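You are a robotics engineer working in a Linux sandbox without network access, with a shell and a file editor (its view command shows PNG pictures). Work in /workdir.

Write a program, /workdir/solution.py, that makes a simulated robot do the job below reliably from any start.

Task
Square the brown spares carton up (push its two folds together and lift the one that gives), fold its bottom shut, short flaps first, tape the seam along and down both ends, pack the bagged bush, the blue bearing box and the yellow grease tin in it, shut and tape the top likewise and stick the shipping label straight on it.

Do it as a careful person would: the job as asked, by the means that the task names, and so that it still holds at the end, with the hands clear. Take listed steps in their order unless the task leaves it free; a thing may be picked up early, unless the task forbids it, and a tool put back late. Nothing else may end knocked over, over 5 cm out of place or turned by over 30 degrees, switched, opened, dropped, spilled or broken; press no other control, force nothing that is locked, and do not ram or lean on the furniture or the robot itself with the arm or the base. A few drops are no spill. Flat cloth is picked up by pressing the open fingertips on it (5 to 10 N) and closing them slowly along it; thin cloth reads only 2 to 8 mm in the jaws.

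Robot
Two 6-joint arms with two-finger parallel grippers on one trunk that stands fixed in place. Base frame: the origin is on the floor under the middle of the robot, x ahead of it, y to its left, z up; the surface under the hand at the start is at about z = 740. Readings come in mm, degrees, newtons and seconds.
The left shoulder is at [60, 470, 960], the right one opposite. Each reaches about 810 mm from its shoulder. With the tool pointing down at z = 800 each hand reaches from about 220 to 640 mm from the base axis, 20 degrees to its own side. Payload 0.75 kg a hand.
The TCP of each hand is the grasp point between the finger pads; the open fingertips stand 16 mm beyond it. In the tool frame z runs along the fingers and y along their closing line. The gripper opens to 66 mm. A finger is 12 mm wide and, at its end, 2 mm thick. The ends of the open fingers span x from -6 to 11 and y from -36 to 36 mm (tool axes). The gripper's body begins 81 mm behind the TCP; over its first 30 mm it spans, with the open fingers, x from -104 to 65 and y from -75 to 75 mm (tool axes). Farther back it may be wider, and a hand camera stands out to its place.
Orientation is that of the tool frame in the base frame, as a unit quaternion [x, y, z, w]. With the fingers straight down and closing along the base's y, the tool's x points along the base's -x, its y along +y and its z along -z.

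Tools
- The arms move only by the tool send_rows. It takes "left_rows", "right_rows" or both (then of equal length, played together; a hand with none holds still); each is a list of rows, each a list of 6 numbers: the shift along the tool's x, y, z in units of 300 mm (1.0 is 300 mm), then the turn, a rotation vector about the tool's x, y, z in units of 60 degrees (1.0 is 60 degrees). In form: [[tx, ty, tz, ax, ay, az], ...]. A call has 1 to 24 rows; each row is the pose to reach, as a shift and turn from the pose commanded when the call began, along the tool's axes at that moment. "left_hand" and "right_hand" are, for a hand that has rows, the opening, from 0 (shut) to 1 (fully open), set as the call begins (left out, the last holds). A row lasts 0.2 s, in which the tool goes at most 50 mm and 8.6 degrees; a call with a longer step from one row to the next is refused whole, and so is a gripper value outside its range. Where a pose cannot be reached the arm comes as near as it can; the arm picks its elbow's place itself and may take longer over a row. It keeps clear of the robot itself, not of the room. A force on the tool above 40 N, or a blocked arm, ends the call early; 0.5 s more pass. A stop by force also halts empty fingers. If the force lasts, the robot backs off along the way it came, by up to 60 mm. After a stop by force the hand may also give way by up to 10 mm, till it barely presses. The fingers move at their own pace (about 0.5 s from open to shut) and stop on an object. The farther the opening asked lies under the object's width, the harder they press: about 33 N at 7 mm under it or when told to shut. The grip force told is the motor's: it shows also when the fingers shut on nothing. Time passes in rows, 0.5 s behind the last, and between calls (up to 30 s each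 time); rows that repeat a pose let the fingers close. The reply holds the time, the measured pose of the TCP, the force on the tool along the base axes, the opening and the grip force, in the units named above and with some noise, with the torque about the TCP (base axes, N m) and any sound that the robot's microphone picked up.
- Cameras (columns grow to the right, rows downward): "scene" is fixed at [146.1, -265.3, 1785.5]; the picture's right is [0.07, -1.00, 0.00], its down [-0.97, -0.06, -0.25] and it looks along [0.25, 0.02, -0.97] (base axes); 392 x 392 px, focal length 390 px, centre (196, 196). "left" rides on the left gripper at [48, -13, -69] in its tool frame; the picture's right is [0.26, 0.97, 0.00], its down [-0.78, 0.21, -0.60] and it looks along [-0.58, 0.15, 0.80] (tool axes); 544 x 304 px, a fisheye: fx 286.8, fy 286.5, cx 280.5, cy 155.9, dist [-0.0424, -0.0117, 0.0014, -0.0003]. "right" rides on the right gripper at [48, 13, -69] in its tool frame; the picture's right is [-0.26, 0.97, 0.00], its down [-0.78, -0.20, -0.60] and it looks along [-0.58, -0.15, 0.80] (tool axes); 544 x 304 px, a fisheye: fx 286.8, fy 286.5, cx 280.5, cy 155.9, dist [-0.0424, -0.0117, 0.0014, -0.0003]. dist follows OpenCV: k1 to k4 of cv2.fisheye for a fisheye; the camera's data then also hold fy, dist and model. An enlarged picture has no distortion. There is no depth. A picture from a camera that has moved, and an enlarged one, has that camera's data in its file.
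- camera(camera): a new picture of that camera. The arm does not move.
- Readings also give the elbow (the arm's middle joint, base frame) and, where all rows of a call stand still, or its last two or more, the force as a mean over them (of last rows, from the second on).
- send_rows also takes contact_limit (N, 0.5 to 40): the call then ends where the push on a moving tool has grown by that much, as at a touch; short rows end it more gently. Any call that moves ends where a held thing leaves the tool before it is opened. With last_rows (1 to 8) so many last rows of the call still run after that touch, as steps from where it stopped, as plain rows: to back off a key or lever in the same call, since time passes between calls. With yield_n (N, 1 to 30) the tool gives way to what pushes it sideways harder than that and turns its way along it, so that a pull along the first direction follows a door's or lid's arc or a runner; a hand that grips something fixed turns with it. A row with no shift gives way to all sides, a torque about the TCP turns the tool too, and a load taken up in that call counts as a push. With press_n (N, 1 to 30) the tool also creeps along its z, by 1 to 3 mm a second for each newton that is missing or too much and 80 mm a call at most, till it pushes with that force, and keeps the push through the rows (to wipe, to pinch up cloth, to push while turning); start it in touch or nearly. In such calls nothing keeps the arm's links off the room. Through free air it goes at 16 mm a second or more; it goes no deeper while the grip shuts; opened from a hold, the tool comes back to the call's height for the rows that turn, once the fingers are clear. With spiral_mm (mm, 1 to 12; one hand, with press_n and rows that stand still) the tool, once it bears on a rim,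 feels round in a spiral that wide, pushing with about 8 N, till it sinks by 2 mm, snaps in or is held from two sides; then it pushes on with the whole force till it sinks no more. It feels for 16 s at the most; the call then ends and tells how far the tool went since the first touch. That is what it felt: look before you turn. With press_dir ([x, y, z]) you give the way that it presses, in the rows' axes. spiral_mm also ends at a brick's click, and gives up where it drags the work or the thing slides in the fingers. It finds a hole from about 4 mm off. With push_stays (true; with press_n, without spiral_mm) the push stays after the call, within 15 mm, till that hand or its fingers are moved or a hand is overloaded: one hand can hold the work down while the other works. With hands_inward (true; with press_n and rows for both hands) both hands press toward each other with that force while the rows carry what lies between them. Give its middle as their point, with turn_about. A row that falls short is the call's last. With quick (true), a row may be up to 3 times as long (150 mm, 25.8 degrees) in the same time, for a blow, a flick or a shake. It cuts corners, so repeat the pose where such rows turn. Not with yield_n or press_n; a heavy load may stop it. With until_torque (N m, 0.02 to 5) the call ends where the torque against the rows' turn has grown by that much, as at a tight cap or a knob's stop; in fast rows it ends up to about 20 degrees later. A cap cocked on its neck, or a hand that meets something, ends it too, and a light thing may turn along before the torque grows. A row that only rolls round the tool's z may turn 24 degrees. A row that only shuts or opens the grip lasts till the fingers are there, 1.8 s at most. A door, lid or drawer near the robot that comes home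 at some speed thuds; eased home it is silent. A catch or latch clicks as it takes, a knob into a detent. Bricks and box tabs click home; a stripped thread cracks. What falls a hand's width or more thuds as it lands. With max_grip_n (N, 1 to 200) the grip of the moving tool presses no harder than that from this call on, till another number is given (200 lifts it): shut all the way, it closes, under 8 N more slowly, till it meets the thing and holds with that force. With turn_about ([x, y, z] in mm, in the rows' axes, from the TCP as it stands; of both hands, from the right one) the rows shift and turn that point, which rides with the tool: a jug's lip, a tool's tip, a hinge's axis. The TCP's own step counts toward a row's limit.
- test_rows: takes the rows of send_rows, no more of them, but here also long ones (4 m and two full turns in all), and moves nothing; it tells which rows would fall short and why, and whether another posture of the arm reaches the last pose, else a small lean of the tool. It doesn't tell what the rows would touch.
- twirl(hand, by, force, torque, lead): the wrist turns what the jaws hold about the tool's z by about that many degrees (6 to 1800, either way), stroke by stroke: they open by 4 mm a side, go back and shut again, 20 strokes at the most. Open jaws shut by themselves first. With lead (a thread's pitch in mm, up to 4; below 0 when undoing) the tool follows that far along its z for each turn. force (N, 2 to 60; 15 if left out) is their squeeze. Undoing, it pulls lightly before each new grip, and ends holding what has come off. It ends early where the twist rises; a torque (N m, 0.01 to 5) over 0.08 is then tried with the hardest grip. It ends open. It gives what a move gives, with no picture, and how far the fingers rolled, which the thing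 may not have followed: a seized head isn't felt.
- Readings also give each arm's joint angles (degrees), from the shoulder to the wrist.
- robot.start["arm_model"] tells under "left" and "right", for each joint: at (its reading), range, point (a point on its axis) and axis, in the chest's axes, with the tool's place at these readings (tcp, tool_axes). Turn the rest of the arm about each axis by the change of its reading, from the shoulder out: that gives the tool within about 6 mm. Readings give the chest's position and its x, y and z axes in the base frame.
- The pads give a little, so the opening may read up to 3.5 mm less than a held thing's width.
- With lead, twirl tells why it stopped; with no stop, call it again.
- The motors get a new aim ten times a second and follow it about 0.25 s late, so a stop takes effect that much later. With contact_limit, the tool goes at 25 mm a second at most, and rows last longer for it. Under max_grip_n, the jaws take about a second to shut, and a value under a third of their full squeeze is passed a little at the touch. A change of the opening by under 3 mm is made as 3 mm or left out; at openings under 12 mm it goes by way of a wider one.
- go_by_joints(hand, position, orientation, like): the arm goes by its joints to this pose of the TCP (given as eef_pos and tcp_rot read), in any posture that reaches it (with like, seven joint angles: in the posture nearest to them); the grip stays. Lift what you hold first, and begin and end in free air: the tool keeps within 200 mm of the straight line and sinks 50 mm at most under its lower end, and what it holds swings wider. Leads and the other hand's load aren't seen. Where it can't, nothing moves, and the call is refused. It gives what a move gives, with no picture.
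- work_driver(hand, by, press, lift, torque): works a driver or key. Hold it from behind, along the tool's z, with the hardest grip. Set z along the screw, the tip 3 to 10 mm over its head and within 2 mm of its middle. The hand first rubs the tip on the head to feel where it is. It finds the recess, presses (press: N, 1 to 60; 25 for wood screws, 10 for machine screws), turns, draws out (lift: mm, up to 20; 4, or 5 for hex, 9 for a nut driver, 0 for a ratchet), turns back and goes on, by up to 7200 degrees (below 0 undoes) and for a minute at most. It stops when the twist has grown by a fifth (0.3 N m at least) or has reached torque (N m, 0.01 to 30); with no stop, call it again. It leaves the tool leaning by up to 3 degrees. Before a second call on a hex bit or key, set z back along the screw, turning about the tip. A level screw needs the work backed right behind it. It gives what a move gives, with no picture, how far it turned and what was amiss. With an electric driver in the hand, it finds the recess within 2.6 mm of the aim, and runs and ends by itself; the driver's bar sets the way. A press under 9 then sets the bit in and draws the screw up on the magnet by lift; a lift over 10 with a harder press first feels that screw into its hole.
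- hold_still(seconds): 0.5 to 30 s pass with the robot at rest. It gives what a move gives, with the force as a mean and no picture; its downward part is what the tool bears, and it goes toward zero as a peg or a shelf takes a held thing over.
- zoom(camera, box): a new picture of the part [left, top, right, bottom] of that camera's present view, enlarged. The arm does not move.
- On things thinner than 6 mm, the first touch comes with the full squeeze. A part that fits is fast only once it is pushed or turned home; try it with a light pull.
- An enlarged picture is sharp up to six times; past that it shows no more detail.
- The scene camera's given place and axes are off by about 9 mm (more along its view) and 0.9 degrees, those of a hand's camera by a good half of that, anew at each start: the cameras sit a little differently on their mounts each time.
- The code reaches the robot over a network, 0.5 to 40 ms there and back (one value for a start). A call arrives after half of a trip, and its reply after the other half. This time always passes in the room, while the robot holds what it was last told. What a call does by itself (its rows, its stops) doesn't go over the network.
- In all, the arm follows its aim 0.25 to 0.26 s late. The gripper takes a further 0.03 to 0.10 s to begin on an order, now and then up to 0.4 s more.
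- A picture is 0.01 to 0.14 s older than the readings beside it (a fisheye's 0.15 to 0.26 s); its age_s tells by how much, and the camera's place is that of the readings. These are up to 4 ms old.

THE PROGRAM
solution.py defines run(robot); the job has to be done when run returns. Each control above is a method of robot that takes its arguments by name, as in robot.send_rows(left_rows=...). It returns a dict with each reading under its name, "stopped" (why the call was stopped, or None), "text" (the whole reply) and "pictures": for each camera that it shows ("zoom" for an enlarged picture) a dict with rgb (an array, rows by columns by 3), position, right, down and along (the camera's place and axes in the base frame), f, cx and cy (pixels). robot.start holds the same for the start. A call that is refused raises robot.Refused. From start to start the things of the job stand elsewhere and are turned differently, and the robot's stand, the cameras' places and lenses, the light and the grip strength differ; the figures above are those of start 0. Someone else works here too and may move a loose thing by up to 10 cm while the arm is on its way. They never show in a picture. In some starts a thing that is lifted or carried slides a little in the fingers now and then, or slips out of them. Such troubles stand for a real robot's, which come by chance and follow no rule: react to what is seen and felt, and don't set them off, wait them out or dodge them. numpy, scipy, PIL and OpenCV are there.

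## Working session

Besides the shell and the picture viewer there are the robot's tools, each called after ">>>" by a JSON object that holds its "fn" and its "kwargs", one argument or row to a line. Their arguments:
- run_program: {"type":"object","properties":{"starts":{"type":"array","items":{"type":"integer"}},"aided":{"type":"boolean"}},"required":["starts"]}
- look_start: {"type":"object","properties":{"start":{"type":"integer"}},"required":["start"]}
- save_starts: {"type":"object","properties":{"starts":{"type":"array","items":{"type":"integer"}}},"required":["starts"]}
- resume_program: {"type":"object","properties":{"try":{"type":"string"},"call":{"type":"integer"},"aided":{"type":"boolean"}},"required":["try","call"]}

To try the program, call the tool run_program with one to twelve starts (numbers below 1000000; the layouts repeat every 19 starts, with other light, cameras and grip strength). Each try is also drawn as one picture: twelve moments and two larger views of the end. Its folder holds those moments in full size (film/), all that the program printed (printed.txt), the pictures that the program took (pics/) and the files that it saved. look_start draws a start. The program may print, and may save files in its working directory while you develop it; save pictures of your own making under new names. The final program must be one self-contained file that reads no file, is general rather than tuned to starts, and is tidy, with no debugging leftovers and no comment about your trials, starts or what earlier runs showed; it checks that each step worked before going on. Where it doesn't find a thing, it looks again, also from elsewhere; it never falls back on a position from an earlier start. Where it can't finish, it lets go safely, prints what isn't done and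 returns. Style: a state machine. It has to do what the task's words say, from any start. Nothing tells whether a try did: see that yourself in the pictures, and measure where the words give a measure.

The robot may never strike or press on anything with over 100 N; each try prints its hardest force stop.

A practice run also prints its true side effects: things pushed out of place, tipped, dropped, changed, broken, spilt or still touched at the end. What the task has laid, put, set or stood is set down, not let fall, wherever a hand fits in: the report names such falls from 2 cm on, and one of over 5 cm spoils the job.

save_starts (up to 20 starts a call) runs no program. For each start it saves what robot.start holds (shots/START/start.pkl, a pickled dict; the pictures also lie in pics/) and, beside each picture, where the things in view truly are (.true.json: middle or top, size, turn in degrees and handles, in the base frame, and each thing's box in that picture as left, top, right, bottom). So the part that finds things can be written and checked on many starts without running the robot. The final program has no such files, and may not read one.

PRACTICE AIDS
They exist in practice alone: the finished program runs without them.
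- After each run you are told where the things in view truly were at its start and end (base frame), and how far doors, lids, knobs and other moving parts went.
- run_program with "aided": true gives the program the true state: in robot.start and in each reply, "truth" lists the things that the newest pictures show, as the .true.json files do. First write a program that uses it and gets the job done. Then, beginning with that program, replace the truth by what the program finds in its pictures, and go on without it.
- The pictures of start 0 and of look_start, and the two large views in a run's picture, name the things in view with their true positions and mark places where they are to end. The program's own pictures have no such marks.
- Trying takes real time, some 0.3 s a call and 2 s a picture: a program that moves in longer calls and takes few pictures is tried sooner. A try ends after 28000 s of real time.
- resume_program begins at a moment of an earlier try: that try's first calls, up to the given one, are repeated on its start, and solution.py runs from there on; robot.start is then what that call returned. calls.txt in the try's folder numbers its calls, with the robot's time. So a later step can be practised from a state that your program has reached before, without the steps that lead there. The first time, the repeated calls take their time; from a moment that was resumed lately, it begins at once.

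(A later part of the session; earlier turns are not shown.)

```bash
cd /workdir && cat dev/harness.py dev/mk.sh dev/lg.sh dev/rep.sh dev/first.py
```

```text
# ================= DEV HARNESS
import pickle, base64, traceback, time
np.set_printoptions(precision=1, suppress=True, linewidth=250)
LOG=open('log.txt','w')
def say(*a): print(*a,file=LOG,flush=True)
class Spy:
    def __init__(s,robot,n=0): s.r=robot; s.n=n; s.start=robot.start; s.Refused=robot.Refused; s.truth={t['name']:t for t in robot.start.get('truth') or []}; s.fresh=[]; s.t=0
    def __getattr__(s,k):
        f=getattr(s.r,k)
        def call(**kw):
            s.n+=1
            r=f(**kw); s.t=r.get('t',s.t); s.text=r.get('text')
            if r.get('truth'): s.fresh=r['truth']; s.truth.update({t['name']:t for t in r['truth']})
            if r.get('stopped'): say('  STOP #%d'%s.n,r['stopped'][:160])
            for key in r:
                if 'sound' in key and r[key]: say('  SOUND #%d'%s.n,r[key])
            return r
        return call
def pack(o):
    if type(o).__name__=='method': return ('@m',o.__name__)
    if type(o).__name__ in('Arm','View','Rig','Job'): return ('@',type(o).__name__,pack(o.__dict__))
    if type(o) is dict: return {k:pack(v) for k,v in o.items() if k not in('robot','image','masks')}
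    return o
def unpack(o):
    if isinstance(o,tuple) and len(o)==3 and isinstance(o[0],str) and o[0]=='@':
        x=globals()[o[1]].__new__(globals()[o[1]]); x.__dict__.update(unpack(o[2])); return x
    if type(o) is dict: return {k:unpack(v) for k,v in o.items()}
    return o
def save(job,name):
    g=job.rig; job.t=g.robot.t; p=pack(job); p[2]['rig'][2]['scene_given']=dict(g.scene_given,rgb=None)
    pickle.dump((g.robot.n,p,name),open('ck_%03d_%s.pkl'%(g.robot.n,name),'wb'))
def begin(robot):
    global Rig
    real=Rig
    if CK: Rig=lambda robot: None
    job=Job(Spy(robot)); state='survey'; Rig=real
    if CK:
        sig=lambda r: V(*r['left_eef_pos'],*r['right_eef_pos'],*r['left_joint angles'],*r['right_joint angles'],*V(*r['left_force']),*V(*r['right_force']))
        here=sig(robot.start)
        n,p,state=min((pickle.loads(base64.b64decode(c)) for c in CK),key=lambda c:norm(sig(c[1][2]['rig'][2]['reading'])-here)+1000*(abs(c[1][2].get('t',robot.start['t'])-robot.start['t'])>3))
        fresh=job.__dict__; job=unpack(p); old='tipped' not in job.__dict__; job.__dict__={**fresh,**job.__dict__}
        if isinstance(job.then,tuple): job.then=getattr(job,job.then[1])
        if old:
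            job.tipped=0 if job.stance is not None else -90; job.top=TALL if job.top>150 else LOW; job.slide=job.plan and job.plan[1]
        g=job.rig; far=norm(sig(g.reading)-here); g.robot=Spy(robot,n); g.note(robot.start); say('resumed',state,n,round(far,1))
    elif CACHE:
        g=job.rig; here=V(*robot.start['left_eef_pos'],*robot.start['right_eef_pos'])
        for sig,S,arms,sm,place in pickle.loads(base64.b64decode(KNOWN)):
            if norm(sig-here)<1:
                for h in HANDS: g.arm[h].offset,g.arm[h].mount,g.arm[h].base=arms[h]
                g.scene_mount=sm; job.calibrated=True
    return job,state
def show(g,tag='',hands=HANDS):
    for h in hands:
        P,A=g.pose(h),g.aim(h)
        say(f'#{g.robot.n} {tag} {h[0]} p',P[:3,3].round().astype(int),'e',P[:3,3]-A[:3,3],'F',g.force(h).round().astype(int),'w',g.width(h),'q',g.arm[h].read.round().astype(int))
def keep(v,name):
    if PICS: cv2.imwrite(name+'.png',v.rgb[:,:,::-1]); pickle.dump(pack(v),open(name+'.pkl','wb'))
    return v
def tr(g,tag=''):
    out=[]
    for t in sorted(g.robot.fresh,key=lambda t:t['name']):
        n=t['name'].replace('brown spares ','').replace('carton ','')
        if 'now' in t and abs(t['now'])>2.5: out.append(''.join(w[0] for w in n.split())+f"={t['now']:.0f}")
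        elif n in('carton',) or 'tape' in n: out.append(f"{n[-6:]}@{V(*t['centre']).astype(int)} y{t.get('yaw')} t{t.get('tilt')}")
    if out: say('   TRUTH',tag,' '.join(out))
def pic(g,name,p=(340,-170,900),size=520):
    if not PICS: return
    v=g.look(V(*p),size); v.truth=g.robot.fresh; keep(v,name); tr(g,name)
def walls(g): pass
def check_stance(job):
    g=job.rig; t={t['name']:t for t in g.robot.fresh}.get('brown spares carton')
    if t:
        S=level(*t['centre'][:2],TABLE,t['yaw']+90)@shift(86.85*(1 if job.top>150 else -1))
        say('   stance err',local(S,job.stance)[[0,1,5]]); tr(g)
def check_item(job,name):
    t={t['name']:t for t in job.rig.robot.fresh}.get(name); P=job.items[name]
    say('   ITEM',name[:6],P[:2,3].round(),*(['err',P[:2,3]-t['centre'][:2],round(wrap(heading(P)-t['yaw'],90))*(name==BOX),'z',t['foot_top_z'],'tilt',t['tilt']] if t else []))
def check_gun(job):
    t={t['name']:t for t in job.rig.robot.fresh}.get('red tape gun')
    if t and not lies_flat(job.gun): return say('   GUN fallen',job.gun[:2,3].round(),round(heading(job.gun)),job.gun[2,:3],'true tilt',t['tilt'],'handle err',apply(job.gun,V(-131.4,-27,0))-t['handles'][0])
    say('   GUN',job.gun[:2,3].round(),round(heading(job.gun)),*(['err',local(level(*t['centre'],t['yaw'])@shift(38,10),job.gun)[[0,1,5]]] if t else []))
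def swung(g):
    if not PICS: return
    P=g.pose('right'); g.look(P[:3,3]-100*Z,500); t={t['name']:t for t in g.robot.fresh}.get('red tape gun')
    if t: d=V(*t['centre'])-t['handles'][0]; say('   SWUNG tcp',P[:3,3].round(),'err',(P-g.aim('right'))[:3,3],'tilt',t['tilt'],'yaw',t['yaw'],'handle-tcp',round(norm(t['handles'][0]-P[:3,3])),'z',t['foot_top_z'],'w',g.width('right'),'F',g.force('right'))
def check_label(job,frame):
    t={t['name']:t for t in job.rig.robot.fresh}.get('shipping label')
    if t: say('   LABEL true',apply(inv(frame),t['centre']),round(wrap(t['yaw']-heading(frame),90)),t['tilt'],t['foot_top_z'])
def inhand(g,H):
    if not PICS: return
    G=g.pose('right')@inv(H); g.look(G[:3,3],400)
    for t in g.robot.fresh:
        if 'gun' in t['name']:
            a=apply(inv(G),V(*t['centre']))-V(-38,-10,0); b=apply(inv(G),V(*t['handles'][0]))-V(-131.4,-27,0)
            say('   INHAND mid',a,'handle',b,'roller~',a+(a-b)*1.5,'w',g.width('right'),g.reading['right_grasp_force'])
STOP_AT=None; CACHE=True; PICS=True
def run(robot):
    job,name=begin(robot); state=getattr(job,name); g=job.rig
    every=Counter()
    while state and job.visits[state.__name__]<VISITS:
        job.visits[state.__name__]+=1
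        save(job,state.__name__); say('==',state.__name__,'#%d'%g.robot.n,'t',round(g.robot.t))
        if STOP_AT and STOP_AT(job,state.__name__): break
        try: state=state()
        except Trouble as trouble:
            every[state.__name__]+=1
            say('TROUBLE',state.__name__,trouble,'|',' < '.join('%s:%d'%(f.name,f.lineno) for f in traceback.extract_tb(trouble.__traceback__)[:0:-1]))
            try: state=job.recover(state,trouble)
            except Exception: say(traceback.format_exc()); print('EXC'); break
        except Exception: say(traceback.format_exc()); print('EXC'); break
        if state and state.__name__=='survey' and job.calibrated:
            pickle.dump((V(*robot.start['left_eef_pos'],*robot.start['right_eef_pos']),{h:(a.offset,a.mount,a.base) for h,a in g.arm.items()},g.scene_mount,job.place),open('cal.pkl','wb'))
    left=[step for step in STEPS if step not in job.done]; say('END t',round(g.robot.t),'calls',g.robot.n,left,dict(every))
    print('Not done: '+'; '.join(left) if left else 'Done.')
_see,_look=Rig.see,Rig.look
def _keep(g,v,tag):
    if PICS and hasattr(g.robot,'fresh'): v.truth=g.robot.fresh; keep(v,'v%03d%s'%(g.robot.n,tag))
    return v
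Rig.see=lambda g,c: _keep(g,_see(g,c),c[0])
Rig.look=lambda g,p,s: _keep(g,_look(g,p,s),'z')
#!/bin/bash
# mk.sh ['python lines'] [checkpoint.pkl ...]
cd /workdir; cat dev/p[0-9]_*.py dev/harness.py > solution.py
X="$1"; shift
echo "CK=[" >> solution.py; for f in "$@"; do echo "'$(base64 -w0 $f)'," >> solution.py; done; echo "]" >> solution.py
python3 dev/cache.py >> solution.py; if [ -f "$X" ]; then cat "$X"; else echo "$X"; fi >> solution.py; python3 -m py_compile solution.py
#!/bin/bash
grep -vE "^CHOSE|STANCE|TRUTH|stance err|CARRY.* 999|^   gun -|^# [0-9]" runs/$1/log.txt | cut -c1-${2:-150}
#!/bin/bash
# rep.sh run : short report of each start of a run
for d in /workdir/runs/$1_*; do echo "--- $(basename $d)"; grep -E "^(TROUBLE|SLID|END|TAPE|LABEL|ASTRAY|NUDGE|Traceback|[A-Za-z]*Error|  STOP|  SOUND)" $d/log.txt | grep -v "held thing left the tool; the c" | cut -c1-${2:-190}; done
STOP_AT=lambda job,name: sum(job.troubles.values())>job.__dict__.setdefault('t0',sum(job.troubles.values()))
```

>>> {"fn": "resume_program", "kwargs": {
  "try": "081_start0",
  "call": 24,
  "aided": true
}}

```text
start 0: the program ran to its end; ended at 104 s after 61 calls; force stops 1, the hardest at 42 N; side effects: none; picture: runs/082_start0/film.png
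truly, at the start (base frame, mm): brown spares carton middle [386.0, -213.0, 742.0], turned -79.0 degrees; bagged bush middle [295.0, 28.0, 760.0], turned -78.0 degrees; brown spares carton inside top [343.0, -222.0, 828.0], turned -79.0 degrees; blue bearing box middle [350.0, 136.0, 751.0], turned -157.0 degrees; yellow grease tin middle [474.0, 160.0, 755.0], turned 13.0 degrees; shipping label middle [515.0, 11.0, 815.0], turned -75.0 degrees; brown spares carton left wall middle [380.0, -179.0, 749.0], turned to 2.0 degrees (shut 90.0, open 0.0); brown spares carton back wall middle [418.0, -380.0, 752.0], turned to 178.0 degrees (shut 90.0, open 0.0); brown spares carton left bottom flap middle [291.0, -196.0, 749.0], turned to 0.0 degrees (shut 90.0, open 0.0); brown spares carton front bottom flap middle [294.0, -231.0, 742.0], turned to 0.0 degrees (shut 90.0, open 0.0); brown spares carton left top flap middle [468.0, -162.0, 749.0], turned to 0.0 degrees (shut 90.0, open 0.0); brown spares carton front top flap middle [479.0, -196.0, 742.0], turned to 0.0 degrees (shut 90.0, open 0.0); brown spares carton back bottom flap middle [326.0, -398.0, 752.0], turned to 0.0 degrees (shut 90.0, open 0.0); brown spares carton back top flap middle [511.0, -363.0, 752.0], turned to 0.0 degrees (shut 90.0, open 0.0); label feeder middle [540.0, 18.0, 777.0], turned -75.0 degrees; carton leaflet middle [740.0, -391.0, 873.0], turned -95.0 degrees
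truly, at the end (base frame, mm): brown spares carton middle [390.0, -210.0, 742.0], turned -80.0 degrees; bagged bush middle [295.0, 28.0, 760.0], turned -78.0 degrees; brown spares carton inside top [347.0, -218.0, 828.0], turned -80.0 degrees; blue bearing box middle [350.0, 136.0, 751.0], turned -157.0 degrees; yellow grease tin middle [474.0, 160.0, 755.0], turned 13.0 degrees; shipping label middle [515.0, 11.0, 815.0], turned -75.0 degrees; red tape gun middle [443.0, -608.0, 769.0], turned 9.0 degrees; green tote tag middle [270.0, 605.0, 783.0], turned -90.0 degrees; brown spares carton right bottom flap middle [336.0, -427.0, 745.0], turned to 0.8 degrees (shut 90.0, open 0.0); cross divider middle [435.0, 568.0, 768.0], turned 0.0 degrees; brown spares carton back bottom flap middle [326.0, -393.0, 752.0], turned to -0.8 degrees (shut 90.0, open 0.0); cross divider middle [435.0, 616.0, 768.0], turned 0.0 degrees; brown spares carton back wall middle [419.0, -378.0, 752.0], turned to 178.0 degrees (shut 90.0, open 0.0); divider stand middle [383.0, 640.0, 753.0], turned -90.0 degrees; cross divider middle [435.0, 664.0, 768.0], turned 0.0 degrees; brown spares carton back top flap middle [511.0, -362.0, 751.0], turned to 0.4 degrees (shut 90.0, open 0.0)
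truly, parts that move: brown spares carton left wall turns from 90 (shut) to 0 (open) degrees: 2 at the start, 2 to 2 on the way, 2 at the end; brown spares carton back wall turns from 90 (shut) to 0 (open) degrees: 178 at the start, 178 to 178 on the way, 178 at the end; brown spares carton left bottom flap turns from 90 (shut) to 0 (open) degrees: 0 at the start, 0 to 0 on the way, 0 at the end; brown spares carton front bottom flap turns from 90 (shut) to 0 (open) degrees: 0 at the start, 0 to 0.3 on the way, 0.3 at the end; brown spares carton left top flap turns from 90 (shut) to 0 (open) degrees: 0 at the start, 0 to 0 on the way, 0 at the end; brown spares carton front top flap turns from 90 (shut) to 0 (open) degrees: 0 at the start, 0 to 0 on the way, 0 at the end; brown spares carton back bottom flap turns from 90 (shut) to 0 (open) degrees: 0 at the start, -0.8 to 0 on the way, -0.8 at the end; brown spares carton back top flap turns from 90 (shut) to 0 (open) degrees: 0 at the start, 0 to 0.4 on the way, 0.4 at the end
place_gun: stopped in row 6 (right hand): the force on the tool passed its limit at 42 N (the readings are from after the stop); the commanded pose is now the measured one
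Not done: square the carton; shut and tape its bottom; pack the bagged bush; pack the blue bearing box; pack the yellow grease tin; shut and tape its top; stick the label on
```

>>> {"fn": "resume_program", "kwargs": {
  "try": "081_start3",
  "call": 23,
  "aided": true
}}

```text
start 3: the program ran to its end; ended at 86 s after 52 calls; force stops 0; side effects: none; picture: runs/083_start3/film.png
truly, at the start (base frame, mm): brown spares carton middle [420.0, -95.0, 742.0], turned -90.0 degrees; bagged bush middle [327.0, 292.0, 760.0], turned -130.0 degrees; brown spares carton inside top [375.0, -95.0, 828.0], turned -90.0 degrees; blue bearing box middle [441.0, 125.0, 751.0], turned -31.0 degrees; yellow grease tin middle [447.0, 219.0, 755.0], turned 13.0 degrees; shipping label middle [550.0, 130.0, 815.0], turned -90.0 degrees; brown spares carton front bottom flap middle [326.0, -95.0, 742.0], turned to 0.0 degrees (shut 90.0, open 0.0); brown spares carton left bottom flap middle [330.0, -60.0, 749.0], turned to 0.0 degrees (shut 90.0, open 0.0); brown spares carton back bottom flap middle [326.0, -265.0, 752.0], turned to 0.0 degrees (shut 90.0, open 0.0); brown spares carton left wall middle [420.0, -60.0, 749.0], turned to 2.0 degrees (shut 90.0, open 0.0); brown spares carton back wall middle [420.0, -265.0, 752.0], turned to 178.0 degrees (shut 90.0, open 0.0); brown spares carton left top flap middle [510.0, -60.0, 749.0], turned to 0.0 degrees (shut 90.0, open 0.0); brown spares carton front top flap middle [514.0, -95.0, 742.0], turned to 0.0 degrees (shut 90.0, open 0.0); brown spares carton back top flap middle [514.0, -265.0, 752.0], turned to 0.0 degrees (shut 90.0, open 0.0); label feeder middle [576.0, 130.0, 777.0], turned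 -90.0 degrees
truly, at the end (base frame, mm): brown spares carton middle [420.0, -95.0, 742.0], turned -90.0 degrees; bagged bush middle [327.0, 292.0, 760.0], turned -130.0 degrees; brown spares carton inside top [375.0, -95.0, 828.0], turned -90.0 degrees; blue bearing box middle [441.0, 125.0, 751.0], turned -31.0 degrees; yellow grease tin middle [447.0, 219.0, 755.0], turned 13.0 degrees; shipping label middle [550.0, 130.0, 815.0], turned -90.0 degrees; red tape gun middle [309.0, -675.0, 785.0], turned 90.0 degrees; green tote tag middle [320.0, 705.0, 783.0], turned -90.0 degrees; cross divider middle [485.0, 668.0, 768.0], turned 0.0 degrees; cross divider middle [485.0, 716.0, 768.0], turned 0.0 degrees; divider stand middle [433.0, 740.0, 753.0], turned -90.0 degrees
truly, parts that move: brown spares carton front bottom flap turns from 90 (shut) to 0 (open) degrees: 0 at the start, 0 to 0 on the way, 0 at the end; brown spares carton left bottom flap turns from 90 (shut) to 0 (open) degrees: 0 at the start, 0 to 0 on the way, 0 at the end; brown spares carton back bottom flap turns from 90 (shut) to 0 (open) degrees: 0 at the start, 0 to 0 on the way, 0 at the end; brown spares carton left wall turns from 90 (shut) to 0 (open) degrees: 2 at the start, 2 to 2 on the way, 2 at the end; brown spares carton back wall turns from 90 (shut) to 0 (open) degrees: 178 at the start, 178 to 178 on the way, 178 at the end; brown spares carton left top flap turns from 90 (shut) to 0 (open) degrees: 0 at the start, 0 to 0 on the way, 0 at the end; brown spares carton front top flap turns from 90 (shut) to 0 (open) degrees: 0 at the start, 0 to 0 on the way, 0 at the end; brown spares carton back top flap turns from 90 (shut) to 0 (open) degrees: 0 at the start, 0 to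 0 on the way, 0 at the end
place_gun: the right arm finds no clear way to do it
place_gun: the right arm finds no clear way to do it
place_gun: the right arm finds no clear way to do it
place_gun: the right arm finds no clear way to do it
place_gun: the right arm finds no clear way to do it
Not done: square the carton; shut and tape its bottom; pack the bagged bush; pack the blue bearing box; pack the yellow grease tin; shut and tape its top; stick the label on
```

>>> {"fn": "resume_program", "kwargs": {
  "try": "081_start5",
  "call": 23,
  "aided": true
}}

```text
start 5: the program ran to its end; ended at 62 s after 24 calls; force stops 0; side effects: none; picture: runs/084_start5/film.png
truly, at the start (base frame, mm): brown spares carton middle [420.0, -195.0, 742.0], turned -90.0 degrees; bagged bush middle [473.0, 161.0, 760.0], turned -51.0 degrees; brown spares carton inside top [375.0, -195.0, 828.0], turned -90.0 degrees; blue bearing box middle [450.0, 46.0, 751.0], turned 78.0 degrees; yellow grease tin middle [334.0, 78.0, 755.0], turned 122.0 degrees; shipping label middle [550.0, 30.0, 815.0], turned -90.0 degrees; brown spares carton left bottom flap middle [330.0, -160.0, 749.0], turned to 0.0 degrees (shut 90.0, open 0.0); brown spares carton front bottom flap middle [326.0, -195.0, 742.0], turned to 0.0 degrees (shut 90.0, open 0.0); brown spares carton left wall middle [420.0, -160.0, 749.0], turned to 2.0 degrees (shut 90.0, open 0.0); brown spares carton back bottom flap middle [326.0, -365.0, 752.0], turned to 0.0 degrees (shut 90.0, open 0.0); brown spares carton back wall middle [420.0, -365.0, 752.0], turned to 178.0 degrees (shut 90.0, open 0.0); label feeder middle [576.0, 30.0, 777.0], turned -90.0 degrees; brown spares carton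 left top flap middle [510.0, -160.0, 749.0], turned to 0.0 degrees (shut 90.0, open 0.0); brown spares carton front top flap middle [514.0, -195.0, 742.0], turned to 0.0 degrees (shut 90.0, open 0.0); brown spares carton back top flap middle [514.0, -365.0, 752.0], turned to 0.0 degrees (shut 90.0, open 0.0)
truly, at the end (base frame, mm): brown spares carton middle [419.0, -192.0, 742.0], turned -87.0 degrees; bagged bush middle [473.0, 161.0, 760.0], turned -51.0 degrees; brown spares carton inside top [375.0, -195.0, 829.0], turned -87.0 degrees; blue bearing box middle [450.0, 46.0, 751.0], turned 78.0 degrees; yellow grease tin middle [334.0, 78.0, 755.0], turned 122.0 degrees; shipping label middle [550.0, 30.0, 815.0], turned -90.0 degrees; red tape gun middle [450.0, -618.0, 769.0], turned 9.0 degrees; brown spares carton back wall middle [429.0, -362.0, 752.0], turned to 178.0 degrees (shut 90.0, open 0.0); brown spares carton back bottom flap middle [335.0, -367.0, 751.0], turned to 0.6 degrees (shut 90.0, open 0.0); green tote tag middle [320.0, 605.0, 783.0], turned -90.0 degrees; brown spares carton back top flap middle [522.0, -357.0, 751.0], turned to 0.4 degrees (shut 90.0, open 0.0); cross divider middle [485.0, 568.0, 768.0], turned 0.0 degrees; cross divider middle [485.0, 616.0, 768.0], turned 0.0 degrees; divider stand middle [433.0, 640.0, 753.0], turned -90.0 degrees; cross divider middle [485.0, 664.0, 768.0], turned 0.0 degrees; brown spares carton front bottom flap middle [326.0, -197.0, 742.0], turned to 0.1 degrees (shut 90.0, open 0.0)
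truly, parts that move: brown spares carton left bottom flap turns from 90 (shut) to 0 (open) degrees: 0 at the start, 0 to 0 on the way, 0 at the end; brown spares carton front bottom flap turns from 90 (shut) to 0 (open) degrees: 0 at the start, 0 to 0.1 on the way, 0.1 at the end; brown spares carton left wall turns from 90 (shut) to 0 (open) degrees: 2 at the start, 2 to 2 on the way, 2 at the end; brown spares carton back bottom flap turns from 90 (shut) to 0 (open) degrees: 0 at the start, 0 to 0.6 on the way, 0.6 at the end; brown spares carton back wall turns from 90 (shut) to 0 (open) degrees: 178 at the start, 178 to 178 on the way, 178 at the end; brown spares carton left top flap turns from 90 (shut) to 0 (open) degrees: 0 at the start, 0 to 0 on the way, 0 at the end; brown spares carton front top flap turns from 90 (shut) to 0 (open) degrees: 0 at the start, 0 to 0.1 on the way, 0.1 at the end; brown spares carton back top flap turns from 90 (shut) to 0 (open) degrees: 0 at the start, 0 to 0.4 on the way, 0.4 at the end
Not done: square the carton; shut and tape its bottom; pack the bagged bush; pack the blue bearing box; pack the yellow grease tin; shut and tape its top; stick the label on
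```

```bash
cd /workdir && for r in 082_start0 083_start3 084_start5; do echo "--- $r"; cat runs/$r/log.txt | cut -c1-220; done
```

```text
--- 082_start0
resumed inspect 24 2.0
== inspect #24 t 0
== place_gun #24 t 0
CHOSE right look_from.make [60.   0.4  0.  -1. ] 6 [-28.  11.  83.  16.  96.  -3.]
      rest 0.62 0.36
      rest 0.92 0.96
      rest 0.77 0.33
      rest 0.62 0.33
CHOSE right look_from.make [60.   0.3 -0.5 -1. ] 6 [ -5.  -2. 104.  -5.  82.  32.]
      rest 0.62 0.22
      rest 0.92 0.82
      rest 1.00 0.62
      rest 0.70 0.23
   GUN fallen [ 414. -621.] -163 [ 0.1  0.  -1. ] true tilt 176 handle err [ 3.4  6.2 -0.3]
NUDGE [ 414.1 -621.1] -163 [ 0.1  0.  -1. ] -> [ 475.3 -589.6] 10
CHOSE right swing_gun.make [-20. 180. -50.] 108 [-19.  29.  85.  14.  52. -40.]
#36 at r p [ 569 -601  759] e [-1.3  0.6  0.4] F [-5  1  2] w 44.5 q [-19  42  90  20  35 -48]
   SWUNG tcp [ 535. -613.  853.] err [3.  1.  2.7] tilt 161 yaw -164.0 handle-tcp 34 z [734.0, 891.0] w 21.8 F [ 4.1 -1.8 -4.3]
   SWUNG tcp [ 448. -638.  991.] err [2.  1.3 0.9] tilt 119 yaw -163.0 handle-tcp 43 z [734.0, 1031.0] w 21.8 F [-3.6  1.1 -5.1]
   SWUNG tcp [ 430. -644. 1065.] err [ 3.4  1.8 -5. ] tilt 112 yaw -163.0 handle-tcp 44 z [796.0, 1103.0] w 21.8 F [ 0.3  0.  -5.9]
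   SWUNG tcp [ 428. -645. 1069.] err [ 1.8  0.6 -1.2] tilt 87 yaw 8.0 handle-tcp 43 z [781.0, 1092.0] w 21.8 F [ 3.8 -1.6 -2.3]
   SWUNG tcp [ 551. -601. 1070.] err [2.2 2.6 0.3] tilt 87 yaw 8.0 handle-tcp 43 z [782.0, 1092.0] w 21.8 F [-5.4  1.  -6.8]
   SWUNG tcp [ 551. -602. 1070.] err [1.6 1.5 0.2] tilt 60 yaw 9.0 handle-tcp 42 z [800.0, 1096.0] w 21.8 F [ 4.  -1.9 -2.3]
   SWUNG tcp [ 549. -603. 1015.] err [ 0.3  0.5 -0.5] tilt 67 yaw 9.0 handle-tcp 42 z [734.0, 1040.0] w 21.8 F [-0.5 -0.7  1.3]
   SWUNG tcp [ 481. -614. 1012.] err [ 1.9  2.6 -0.9] tilt 66 yaw 8.0 handle-tcp 42 z [733.0, 1038.0] w 21.8 F [ 3.  -2.3 -0.3]
   SWUNG tcp [ 416. -627.  994.] err [2.5 1.6 0.9] tilt 55 yaw 8.0 handle-tcp 41 z [732.0, 1020.0] w 21.8 F [ 2.7 -1.1 -0.6]
   SWUNG tcp [ 360. -637.  956.] err [2.  1.3 0.8] tilt 41 yaw 9.0 handle-tcp 40 z [734.0, 980.0] w 21.8 F [ 3.4 -2.6 -0.6]
   SWUNG tcp [ 316. -646.  902.] err [ 1.2 -0.1 -0.9] tilt 25 yaw 9.0 handle-tcp 38 z [736.0, 920.0] w 21.8 F [ 0.3 -1.1 -0.4]
   SWUNG tcp [ 288. -650.  837.] err [-0.1  0.9 -1.8] tilt 10 yaw 9.0 handle-tcp 37 z [738.0, 848.0] w 21.8 F [ 0.9 -0.7  0.2]
  STOP #62 stopped in row 6 (right hand): the force on the tool passed its limit at 42 N (the readings are from after the stop); the commanded pose is now the measured one
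TROUBLE place_gun stopped in row 6 (right hand): the force on the tool passed its limit at 42 N (the readings are from after the stop); the commanded pose is now the measured one | order:254 < play:308 < move:283 < swing
== place_gun #65 t 76
CHOSE right look_from.make [60.   0.3 -0.5 -1. ] 6 [ -5.  -3. 105.  -5.  82.  31.]
      rest 1.00 0.98
      rest 0.97 0.67
      rest 1.00 0.28
      rest 1.00 0.20
   GUN [ 432. -602.] 11 err [1.8 3.7 0.5]
NUDGE [ 431.8 -601.6] 11 [0. 0. 1.] -> [ 475.3 -589.6] 10
CHOSE right shift_gun.make [  0. 180.   0.] 20 [-29.   8. 115.  -1.  58. 144.]
#71 at r p [ 364 -641  761] e [-1.5 -0.   2.6] F [-2  1 15] w 45.0 q [-29  25 120  -1  36 144]
#80 down r p [ 410 -628  761] e [0.9 0.5 2.6] F [-2  0  5] w 21.8 q [-24  29 112  -1  39 149]
== place_gun #82 t 100
CHOSE right look_from.make [60.   0.4  0.  -1. ] 6 [-35.   2.  98.  15.  93. -11.]
      rest 1.00 0.91
      rest 0.72 0.60
      rest 1.00 0.32
      rest 1.00 0.35
   GUN [ 481. -588.] 10 err [2.5 4.1 0.7]
END t 104 calls 85 ['square the carton', 'shut and tape its bottom', 'pack the bagged bush', 'pack the blue bearing box', 'pack the yellow grease tin', 'shut and tape its top', 'stick the label on'] {'place_gun': 1}
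--- 083_start3
resumed inspect 23 1.4
== inspect #23 t 0
== place_gun #23 t 0
CHOSE right look_from.make [60.   0.3 -0.5 -1. ] 5 [-36. -20. 119.  -2.  83.  -6.]
      rest 0.92 0.26
      rest 0.91 0.20
      rest 1.00 0.38
      rest 0.92 0.57
CHOSE right look_from.make [60.   0.3 -0.5 -1. ] 5 [-11. -26. 123.  -1.  86.  19.]
      rest 0.76 0.47
      rest 0.77 0.43
      rest 0.92 0.59
      rest 0.77 0.46
   GUN fallen [ 326. -629.] 78 [ 0.4 -0.9  0. ] true tilt 90 handle err [-11.1   8.7  11.7]
NUDGE [ 326.2 -629.1] 78 [ 0.4 -0.9  0. ] -> [ 483.2 -497.7] 10
TROUBLE place_gun the right arm finds no clear way to do it | expect:117 < choose:679 < tip_gun:1739 < move_gun:2200 < place_gun:2367
== place_gun #32 t 38
CHOSE right look_from.make [60.   0.3 -0.5 -1. ] 5 [-20. -26. 122.  -1.  87.  11.]
      rest 0.85 0.32
      rest 0.85 0.25
      rest 1.00 0.34
      rest 0.85 0.46
CHOSE right look_from.make [60.   0.3 -0.5 -1. ] 4 [-35. -20. 119.  -2.  83.  -4.]
      rest 0.92 0.45
      rest 0.87 0.41
      rest 1.00 0.39
      rest 0.92 0.46
CHOSE right look_from.make [60.   0.3 -0.5 -1. ] 5 [-11. -21. 122.  -1.  82.  19.]
      rest 0.60 0.33
      rest 0.69 0.56
      rest 0.77 0.71
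      rest 0.69 0.71
CHOSE right look_from.make [60.   0.3 -0.5 -1. ] 5 [-22. -28. 123.  -2.  87.   8.]
      rest 0.84 0.27
      rest 0.85 0.16
      rest 1.00 0.40
      rest 0.85 0.34
   GUN fallen [ 333. -629.] 77 [ 0.4 -0.9  0. ] true tilt 90 handle err [-5.3  9.2 11.7]
NUDGE [ 332.7 -628.7] 77 [ 0.4 -0.9  0. ] -> [ 483.2 -497.7] 10
TROUBLE place_gun the right arm finds no clear way to do it | expect:117 < choose:679 < tip_gun:1739 < move_gun:2200 < place_gun:2367
== place_gun #46 t 53
CHOSE right look_from.make [60.   0.3 -0.5 -1. ] 5 [-19. -24. 121.  -1.  86.  11.]
      rest 0.85 0.53
      rest 0.84 0.45
      rest 1.00 0.50
      rest 0.85 0.61
CHOSE right look_from.make [60.   0.3 -0.5 -1. ] 5 [-18. -23. 120.  -1.  86.  12.]
      rest 0.85 0.18
      rest 0.84 0.21
      rest 1.00 0.45
      rest 0.85 0.17
   GUN fallen [ 337. -627.] 74 [ 0.4 -0.9  0. ] true tilt 90 handle err [-7.7 13.1 11.7]
NUDGE [ 337.3 -626.7] 74 [ 0.4 -0.9  0. ] -> [ 483.2 -497.7] 10
TROUBLE place_gun the right arm finds no clear way to do it | expect:117 < choose:679 < tip_gun:1739 < move_gun:2200 < place_gun:2367
== place_gun #54 t 62
CHOSE right look_from.make [60.   0.3 -0.5 -1. ] 5 [-18. -24. 120.  -1.  86.  12.]
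      rest 0.85 0.25
      rest 0.82 0.25
      rest 0.95 0.42
      rest 0.85 0.37
CHOSE right look_from.make [60.   0.3 -0.5 -1. ] 5 [-18. -24. 120.  -1.  86.  12.]
      rest 0.85 0.17
      rest 0.84 0.22
      rest 0.96 0.51
      rest 0.85 0.45
   GUN fallen [ 332. -626.] 66 [ 0.4 -0.9  0. ] true tilt 90 handle err [-29.7  20.1  11.7]
NUDGE [ 332.3 -625.7] 66 [ 0.4 -0.9  0. ] -> [ 483.2 -497.7] 10
TROUBLE place_gun the right arm finds no clear way to do it | expect:117 < choose:679 < tip_gun:1739 < move_gun:2200 < place_gun:2367
== place_gun #61 t 71
CHOSE right look_from.make [60.   0.3 -0.5 -1. ] 5 [-18. -26. 122.  -1.  87.  12.]
      rest 0.84 0.35
      rest 0.83 0.31
      rest 0.92 0.56
      rest 0.85 0.58
CHOSE right look_from.make [60.   0.3 -0.5 -1. ] 5 [-20. -25. 121.  -1.  87.  10.]
      rest 0.85 0.15
      rest 0.84 0.23
      rest 0.98 0.34
      rest 0.85 0.46
CHOSE right look_from.make [60.   0.3 -0.5 -1. ] 4 [-35. -20. 119.  -2.  83.  -4.]
      rest 0.90 0.28
      rest 0.89 0.22
      rest 0.95 0.43
      rest 0.92 0.66
CHOSE right look_from.make [60.   0.3 -0.5 -1. ] 5 [-12. -26. 123.  -1.  86.  18.]
      rest 0.76 0.36
      rest 0.77 0.40
      rest 0.92 0.59
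      rest 0.77 0.54
   GUN fallen [ 326. -629.] 78 [ 0.4 -0.9  0. ] true tilt 90 handle err [-10.7   8.6  11.7]
NUDGE [ 325.9 -629.1] 78 [ 0.4 -0.9  0. ] -> [ 483.2 -497.7] 10
TROUBLE place_gun the right arm finds no clear way to do it | expect:117 < choose:679 < tip_gun:1739 < move_gun:2200 < place_gun:2367
END t 86 calls 75 ['square the carton', 'shut and tape its bottom', 'pack the bagged bush', 'pack the blue bearing box', 'pack the yellow grease tin', 'shut and tape its top', 'stick the label on'] {'place_gun': 5}
--- 084_start5
resumed inspect 23 2.2
== inspect #23 t 0
== place_gun #23 t 0
CHOSE right look_from.make [60.   0.4  0.  -1. ] 6 [-33. -11. 110.  17.  95.  -8.]
      rest 1.00 0.95
      rest 0.73 0.74
      rest 1.00 0.23
      rest 1.00 0.23
   GUN [ 333. -567.] 169 err [-5.4 -1.8  0.4]
NUDGE [ 333.5 -566.9] 169 [0. 0. 1.] -> [ 489.1 -598.7] 10
CHOSE right shift_gun.make [  0. 180.   1.] 25 [-14.   9. 113.   0.  60.  -0.]
#32 at r p [ 409 -554  759] e [-0.  -0.   1.3] F [0 0 5] w 44.9 q [-14  26 118   0  38   0]
#42 down r p [ 427 -641  763] e [ 4.1 -2.7  5.3] F [ 1  0 -2] w 21.8 q [-25  30 108   0  42 148]
== place_gun #44 t 59
CHOSE right look_from.make [60.   0.3 -0.5 -1. ] 6 [ -4.   0. 101.  -3.  84.  32.]
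      rest 1.00 0.98
      rest 1.00 0.67
      rest 1.00 0.33
      rest 1.00 0.28
   GUN [ 489. -601.] 10 err [3.6 0.6 0.6]
END t 62 calls 47 ['square the carton', 'shut and tape its bottom', 'pack the bagged bush', 'pack the blue bearing box', 'pack the yellow grease tin', 'shut and tape its top', 'stick the label on'] {}
```

View /workdir/runs/082_start0/film.png

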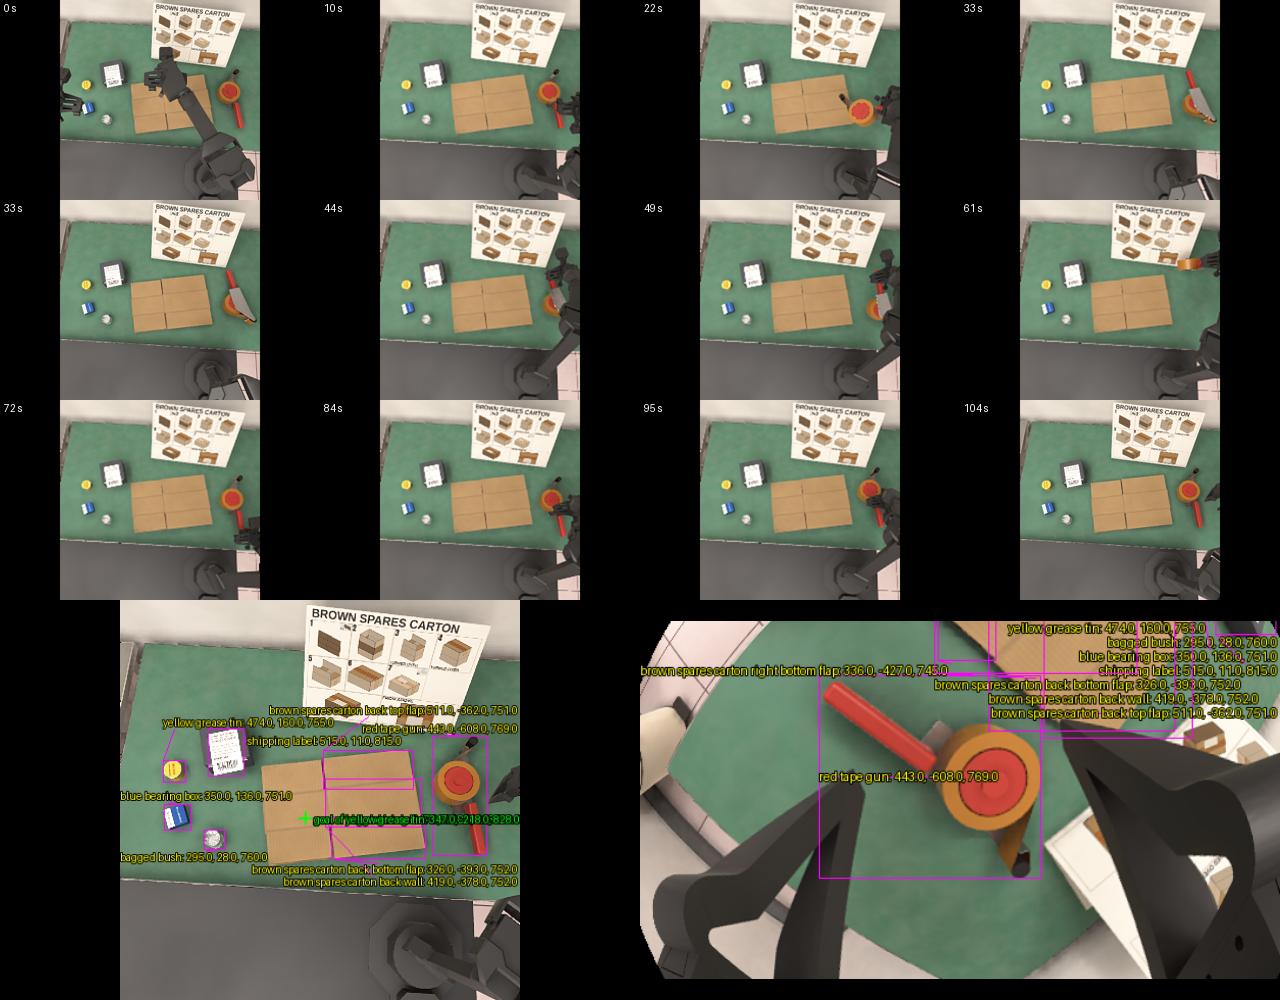

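```bash
cd /workdir && sed -n 55,68p runs/082_start0/calls.txt | cut -c1-400; cat dev/p2_arm.py
```

```text
55 64.4 s zoom
56 66.1 s send_rows
57 66.2 s zoom
58 67.9 s send_rows
59 67.9 s zoom
60 69.7 s send_rows
61 69.7 s zoom
62 71.8 s send_rows
63 73.1 s send_rows
64 74.9 s send_rows
65 76.5 s go_by_joints
66 78.5 s go_by_joints
67 79.7 s send_rows
68 79.7 s camera

# ---------------------------------------------------------------- arms

SHOULDER = {'left': V(60, 470, 960), 'right': V(60, -470, 960)}
SIGN = {'left': -1, 'right': 1}
UPPER, ELBOW_OFFSET, FORE, WRIST = 305.9, 11.23, 300.0, 199.7
LIMITS = V([-175, 175], [-104, 70], [2, 178], [-175, 175], [-105, 126], [-175, 175])
FRICTION = V(0.08, 0.74, 0.42, 0.16, 0.2, 0.16)  # degrees by which a joint trails its command
STIFFNESS = V(84, 280, 230, 60, 96, 12)  # N m per radian
NO_PUSH, NO_LOAD = np.zeros(3), np.zeros((0, 4))


class Trouble(Exception):
    """A step did not work out."""


class Refusal(Trouble):
    """The robot would not make a move."""


def expect(condition, trouble):
    if not condition:
        raise Trouble(trouble)


def links(hand, q):
    """Poses of the shoulder, the elbow, the forearm's end, the wrist and the TCP."""
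    s = SIGN[hand]
    shoulder = shift(*SHOULDER[hand]) @ turn(z=s * q[0])
    elbow = shoulder @ turn(y=q[1] + ELBOW_OFFSET) @ shift(z=UPPER) @ turn(y=q[2] - ELBOW_OFFSET)
    fore = elbow @ shift(z=FORE) @ turn(z=s * q[3])
    wrist = fore @ turn(y=q[4])
    return shoulder, elbow, fore, wrist, wrist @ turn(z=s * q[5]) @ shift(z=WRIST)


def forward(hand, q):
    return links(hand, q)[-1]


def inverse(hand, T):
    """Both elbow-up joint solutions for a TCP pose; none where it is out of reach."""
    s = SIGN[hand]
    w = T[:3, 3] - T[:3, 2] * WRIST - SHOULDER[hand]
    d = norm(w)
    if not 30 < d < UPPER + FORE - 0.5:
        return []
    azimuth, polar = bearing(w), bearing([w[2], norm(w[:2])])
    q2 = polar - np.degrees(np.arccos((UPPER ** 2 + d * d - FORE ** 2) / (2 * UPPER * d))) - ELBOW_OFFSET
    pitch = polar + np.degrees(np.arccos((FORE ** 2 + d * d - UPPER ** 2) / (2 * FORE * d)))
    M = (turn(z=azimuth) @ turn(y=pitch)).T @ T
    q4, q5, q6 = bearing(M[:2, 2]), np.degrees(np.arccos(np.clip(M[2, 2], -1, 1))), bearing([-M[2, 0], M[2, 1]])
    q = V(s * azimuth, q2, pitch - q2, s * q4, q5, s * q6)
    return [q, twin(q)]


def twin(q):
    """The other posture of the wrist that gives the same pose."""
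    return V(*q[:3], wrap(q[3] + 180), -q[4], wrap(q[5] + 180))


def margin(q):
    return np.minimum(q - LIMITS[:, 0], LIMITS[:, 1] - q).min()


def jacobian(hand, q):
    """TCP motion (m, rad; base axes) for each joint's motion (rad)."""
    shoulder, elbow, fore, wrist, tool = links(hand, q)
    s = SIGN[hand]
    axes = np.array([s * Z, shoulder[:3, 1], elbow[:3, 1], s * fore[:3, 2], fore[:3, 1], s * tool[:3, 2]])
    pivots = np.array([T[:3, 3] for T in (shoulder, shoulder, elbow, fore, fore, fore)])
    return np.hstack([np.cross(axes, tool[:3, 3] - pivots) / 1000, axes]).T


def sag(q):
    """Degrees by which the joints sink under the arm's own weight."""
    upper, fore, tool = sin(q[1] + ELBOW_OFFSET), sin(q[1] + q[2]), forward('right', np.r_[0, q[1:]])[0, 2]
    return V(0, 1.1 * upper + 0.42 * fore + 0.4 * tool, 0.38 * fore + 0.35 * tool, 0, 0, 0)


class Arm:
    """One arm: its calibration, where it is, where it should be and what it was told."""

    def __init__(self, hand):
        self.hand = hand
        self.offset = np.zeros(6)  # true minus read joint angles
        self.base = np.zeros(3)  # true minus given place of the shoulder
        self.mount = np.zeros(6)  # true against given place of the camera
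        self.read = self.goal = self.sent = None
        self.way = np.zeros(6)  # side of the friction on which each joint lies
        self.trim = np.zeros(6)
        self.push = np.zeros(6)  # force and torque that the tool should exert
        self.load = NO_LOAD  # balls that fill what the hand carries, in the tool's frame

    @property
    def pose(self):
        return shift(*self.base) @ forward(self.hand, self.read + self.offset)

    @property
    def aim(self):
        return shift(*self.base) @ forward(self.hand, self.goal + self.offset)

    def postures(self, T):
        return [q - self.offset for q in inverse(self.hand, shift(*-self.base) @ T)]

    def solve(self, T, near=None, room=1.5):
        found = sorted(self.postures(T), key=lambda q: 0 if near is None else np.abs(q - near).sum())
        return found[0] if found and margin(found[0]) > room else None

    def command(self, q, push):
        """The joint command that brings the soft arm to q while it exerts this push."""
        self.way = np.clip(self.way + 2 * (q - self.goal), -1, 1)
        self.goal, self.push = q, push
        bend = np.degrees(jacobian(self.hand, q).T @ push / STIFFNESS)
        sent = q - sag(q) + self.way * FRICTION + self.trim + bend
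        return np.clip(sent, LIMITS[:, 0] + 0.3, LIMITS[:, 1] - 0.3)

    def rest(self):
        """After a stop the robot takes the measured pose as its command."""
        self.goal, self.sent = self.read.copy(), self.read.copy()
        self.way, self.trim, self.push = np.zeros((3, 6))


class Rig:
    """The robot, moved and read in calibrated poses."""

    def __init__(self, robot):
        self.robot = robot
        self.reading = {}
        self.arm = {hand: Arm(hand) for hand in HANDS}
        self.scene_mount = np.zeros(6)
        self.scene_given = robot.start['pictures']['scene']
        self.balance = {camera: tint(data['rgb']) for camera, data in robot.start['pictures'].items()}
        self.note(robot.start)
        self.rest()

    def rest(self):
        for arm in self.arm.values():
            arm.rest()

    def note(self, reply):
        self.reading.update({k: v for k, v in reply.items() if k.startswith(HANDS)})
        for hand, arm in self.arm.items():
            arm.read = np.delete(V(*self.reading[hand + '_joint angles']), 2)
            if arm.sent is not None and abs(wrap(arm.read[3] - arm.sent[3])) > 90:
                arm.goal, arm.sent = twin(arm.goal), twin(arm.sent)
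        return reply

    def order(self, control, commands, **arguments):
        """Call a control that brings the arms to these joint commands."""
        try:
            reply = getattr(self.robot, control)(**arguments)
        except self.robot.Refused as refusal:
            for hand in commands:
                self.arm[hand].goal = self.arm[hand].read
            raise Refusal(f'the robot refused a move: {refusal}')
        for hand, q in commands.items():
            self.arm[hand].sent = q
        if self.note(reply)['stopped']:
            self.rest()
            raise Trouble(reply['stopped'])

    def pose(self, hand):
        return self.arm[hand].pose

    def aim(self, hand):
        return self.arm[hand].aim

    def force(self, hand):
        return V(*self.reading[hand + '_force'])

    def width(self, hand):
        return self.reading[hand + '_grip_width']

    def move(self, ways, step=40, swing=7, **options):
        """Go straight through each hand's poses."""
        ways = {hand: list(np.reshape(way, (-1, 4, 4))) for hand, way in ways.items()}
        count = max(map(len, ways.values()))
        ways = {hand: [self.aim(hand)] + way + way[-1:] * (count - len(way)) for hand, way in ways.items()}
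        paths = {hand: [self.arm[hand].goal] for hand in ways}
        for i in range(count):
            legs = {hand: local(way[i], way[i + 1]) for hand, way in ways.items()}
            rows = int(max(max(norm(leg[:3]) / step, norm(leg[3:]) / swing) for leg in legs.values())) + 1
            for hand, leg in legs.items():
                for j in range(1, rows + 1):
                    T = ways[hand][i] @ small(leg * j / rows)
                    q = self.arm[hand].solve(T, paths[hand][-1])
                    expect(q is not None, f'the {hand} hand cannot reach {T[:3, 3].round()}')
                    paths[hand].append(q)
        self.play({hand: path[1:] for hand, path in paths.items()}, **options)

    def play(self, paths, push=None, grip=None, **options):
        """Play joint paths; the pushes change evenly on the way, the grips at its start."""
        count = len(next(iter(paths.values())))
        joints = {}
        for hand, path in paths.items():
            arm = self.arm[hand]
            end = np.r_[push[hand], 0, 0, 0][:6] if hand in (push or {}) else arm.push
            pushes = np.linspace(arm.push, end, count + 1)[1:]
            joints[hand] = [arm.sent] + [arm.command(q, w) for q, w in zip(path, pushes)]
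        rows = []
        for i in range(count):
            legs = [local(forward(hand, q[i]), forward(hand, q[i + 1])) for hand, q in joints.items()]
            jolt = max(np.abs(q[i + 1] - q[i]).max() for q in joints.values())
            parts = int(max(jolt / 13, *(max(norm(leg[:3]) / 47, norm(leg[3:]) / 8.2) for leg in legs))) + 1
            rows += [{hand: q[i] + (q[i + 1] - q[i]) * (j + 1) / parts for hand, q in joints.items()}
                     for j in range(parts)]
        options.update({hand + '_hand': float(np.clip(mm / 66, 0, 1)) for hand, mm in (grip or {}).items()})
        for first in range(0, len(rows), 24):
            part = rows[first:first + 24]
            for hand in paths:
                start = forward(hand, self.arm[hand].sent)
                options[hand + '_rows'] = [(local(start, forward(hand, row[hand])) / np.repeat([300, 60], 3)).tolist()
                                           for row in part]
            self.order('send_rows', part[-1], **options)

    def stay(self, hands, rows=3, **options):
        self.play({hand: [self.arm[hand].goal] * rows for hand in hands}, **options)

    def settle(self, hands, within=1.5, tries=2):
        """Take up what the soft joints still lack."""
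        for _ in range(tries):
            late = [hand for hand in hands if norm(local(self.pose(hand), self.aim(hand))[:3]) > within]
            if not late:
                break
            for arm in (self.arm[hand] for hand in late):
                lack = arm.goal - arm.read
                arm.way = np.where(np.abs(lack) > 0.15, np.sign(lack), arm.way)
                arm.trim = np.clip(arm.trim + 0.8 * lack, -3, 3)
            self.stay(late, 2)

    def grip(self, openings, rows=4, **options):
        self.stay(openings, rows, grip=openings, **options)

    def jump(self, hand, q):
        """Go to these joint readings through free air; gently, by rows, if the elbow is stretched, where haste reads as a blow."""
        arm = self.arm[hand]
        arm.trim = np.zeros(6)
        if min(q[2], arm.goal[2]) > 60 or (V(q[4], arm.goal[4]) * np.sign(q[4])).min() < 15:
            sent = arm.command(q, np.zeros(6))
            told = forward(hand, sent)
            with suppress(Refusal):
                return self.order('go_by_joints', {hand: sent}, hand=hand, position=told[:3, 3].tolist(), like=np.insert(sent, 2, 0).tolist(),
                                  orientation=Rotation.from_matrix(told[:3, :3]).as_quat().tolist())
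            say('REFUSED', hand, arm.goal.round(), q.round())  # DEV
        shares = (1 - cos(np.linspace(0, 180, int(np.abs(q - arm.goal).max() / 7) + 5)[1:])) / 2
        self.play({hand: arm.goal + np.outer(shares, q - arm.goal)}, push={hand: NO_PUSH})

    def picture(self, camera, data):
        view = View(data, self.balance[camera])
        if camera == 'scene':
            seat = View(self.scene_given).pose
            view.pose = seat @ small(self.scene_mount) @ inv(seat) @ view.pose
        else:
            arm = self.arm[camera]
            view.on_tool = inv(forward(camera, arm.read)) @ view.pose
            view.joints = arm.read
            view.pose = arm.pose @ remount(view.on_tool, arm.mount)
        return view

    def see(self, camera):
        return self.picture(camera, self.note(self.robot.camera(camera=camera))['pictures'][camera])

    def look(self, point, size):
        """An enlarged scene picture of about this many mm round a point."""
        whole = self.picture('scene', self.scene_given)
        half = min(size / 2 * whole.f[0] / norm(point - whole.pose[:3, 3]), whole.centre.min() - 1)
        u = np.clip(whole.project(point), half, 2 * whole.centre - half)
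        reply = self.robot.zoom(camera='scene', box=np.r_[u - half, u + half].tolist())
        return self.picture('scene', reply['pictures']['zoom'])
```

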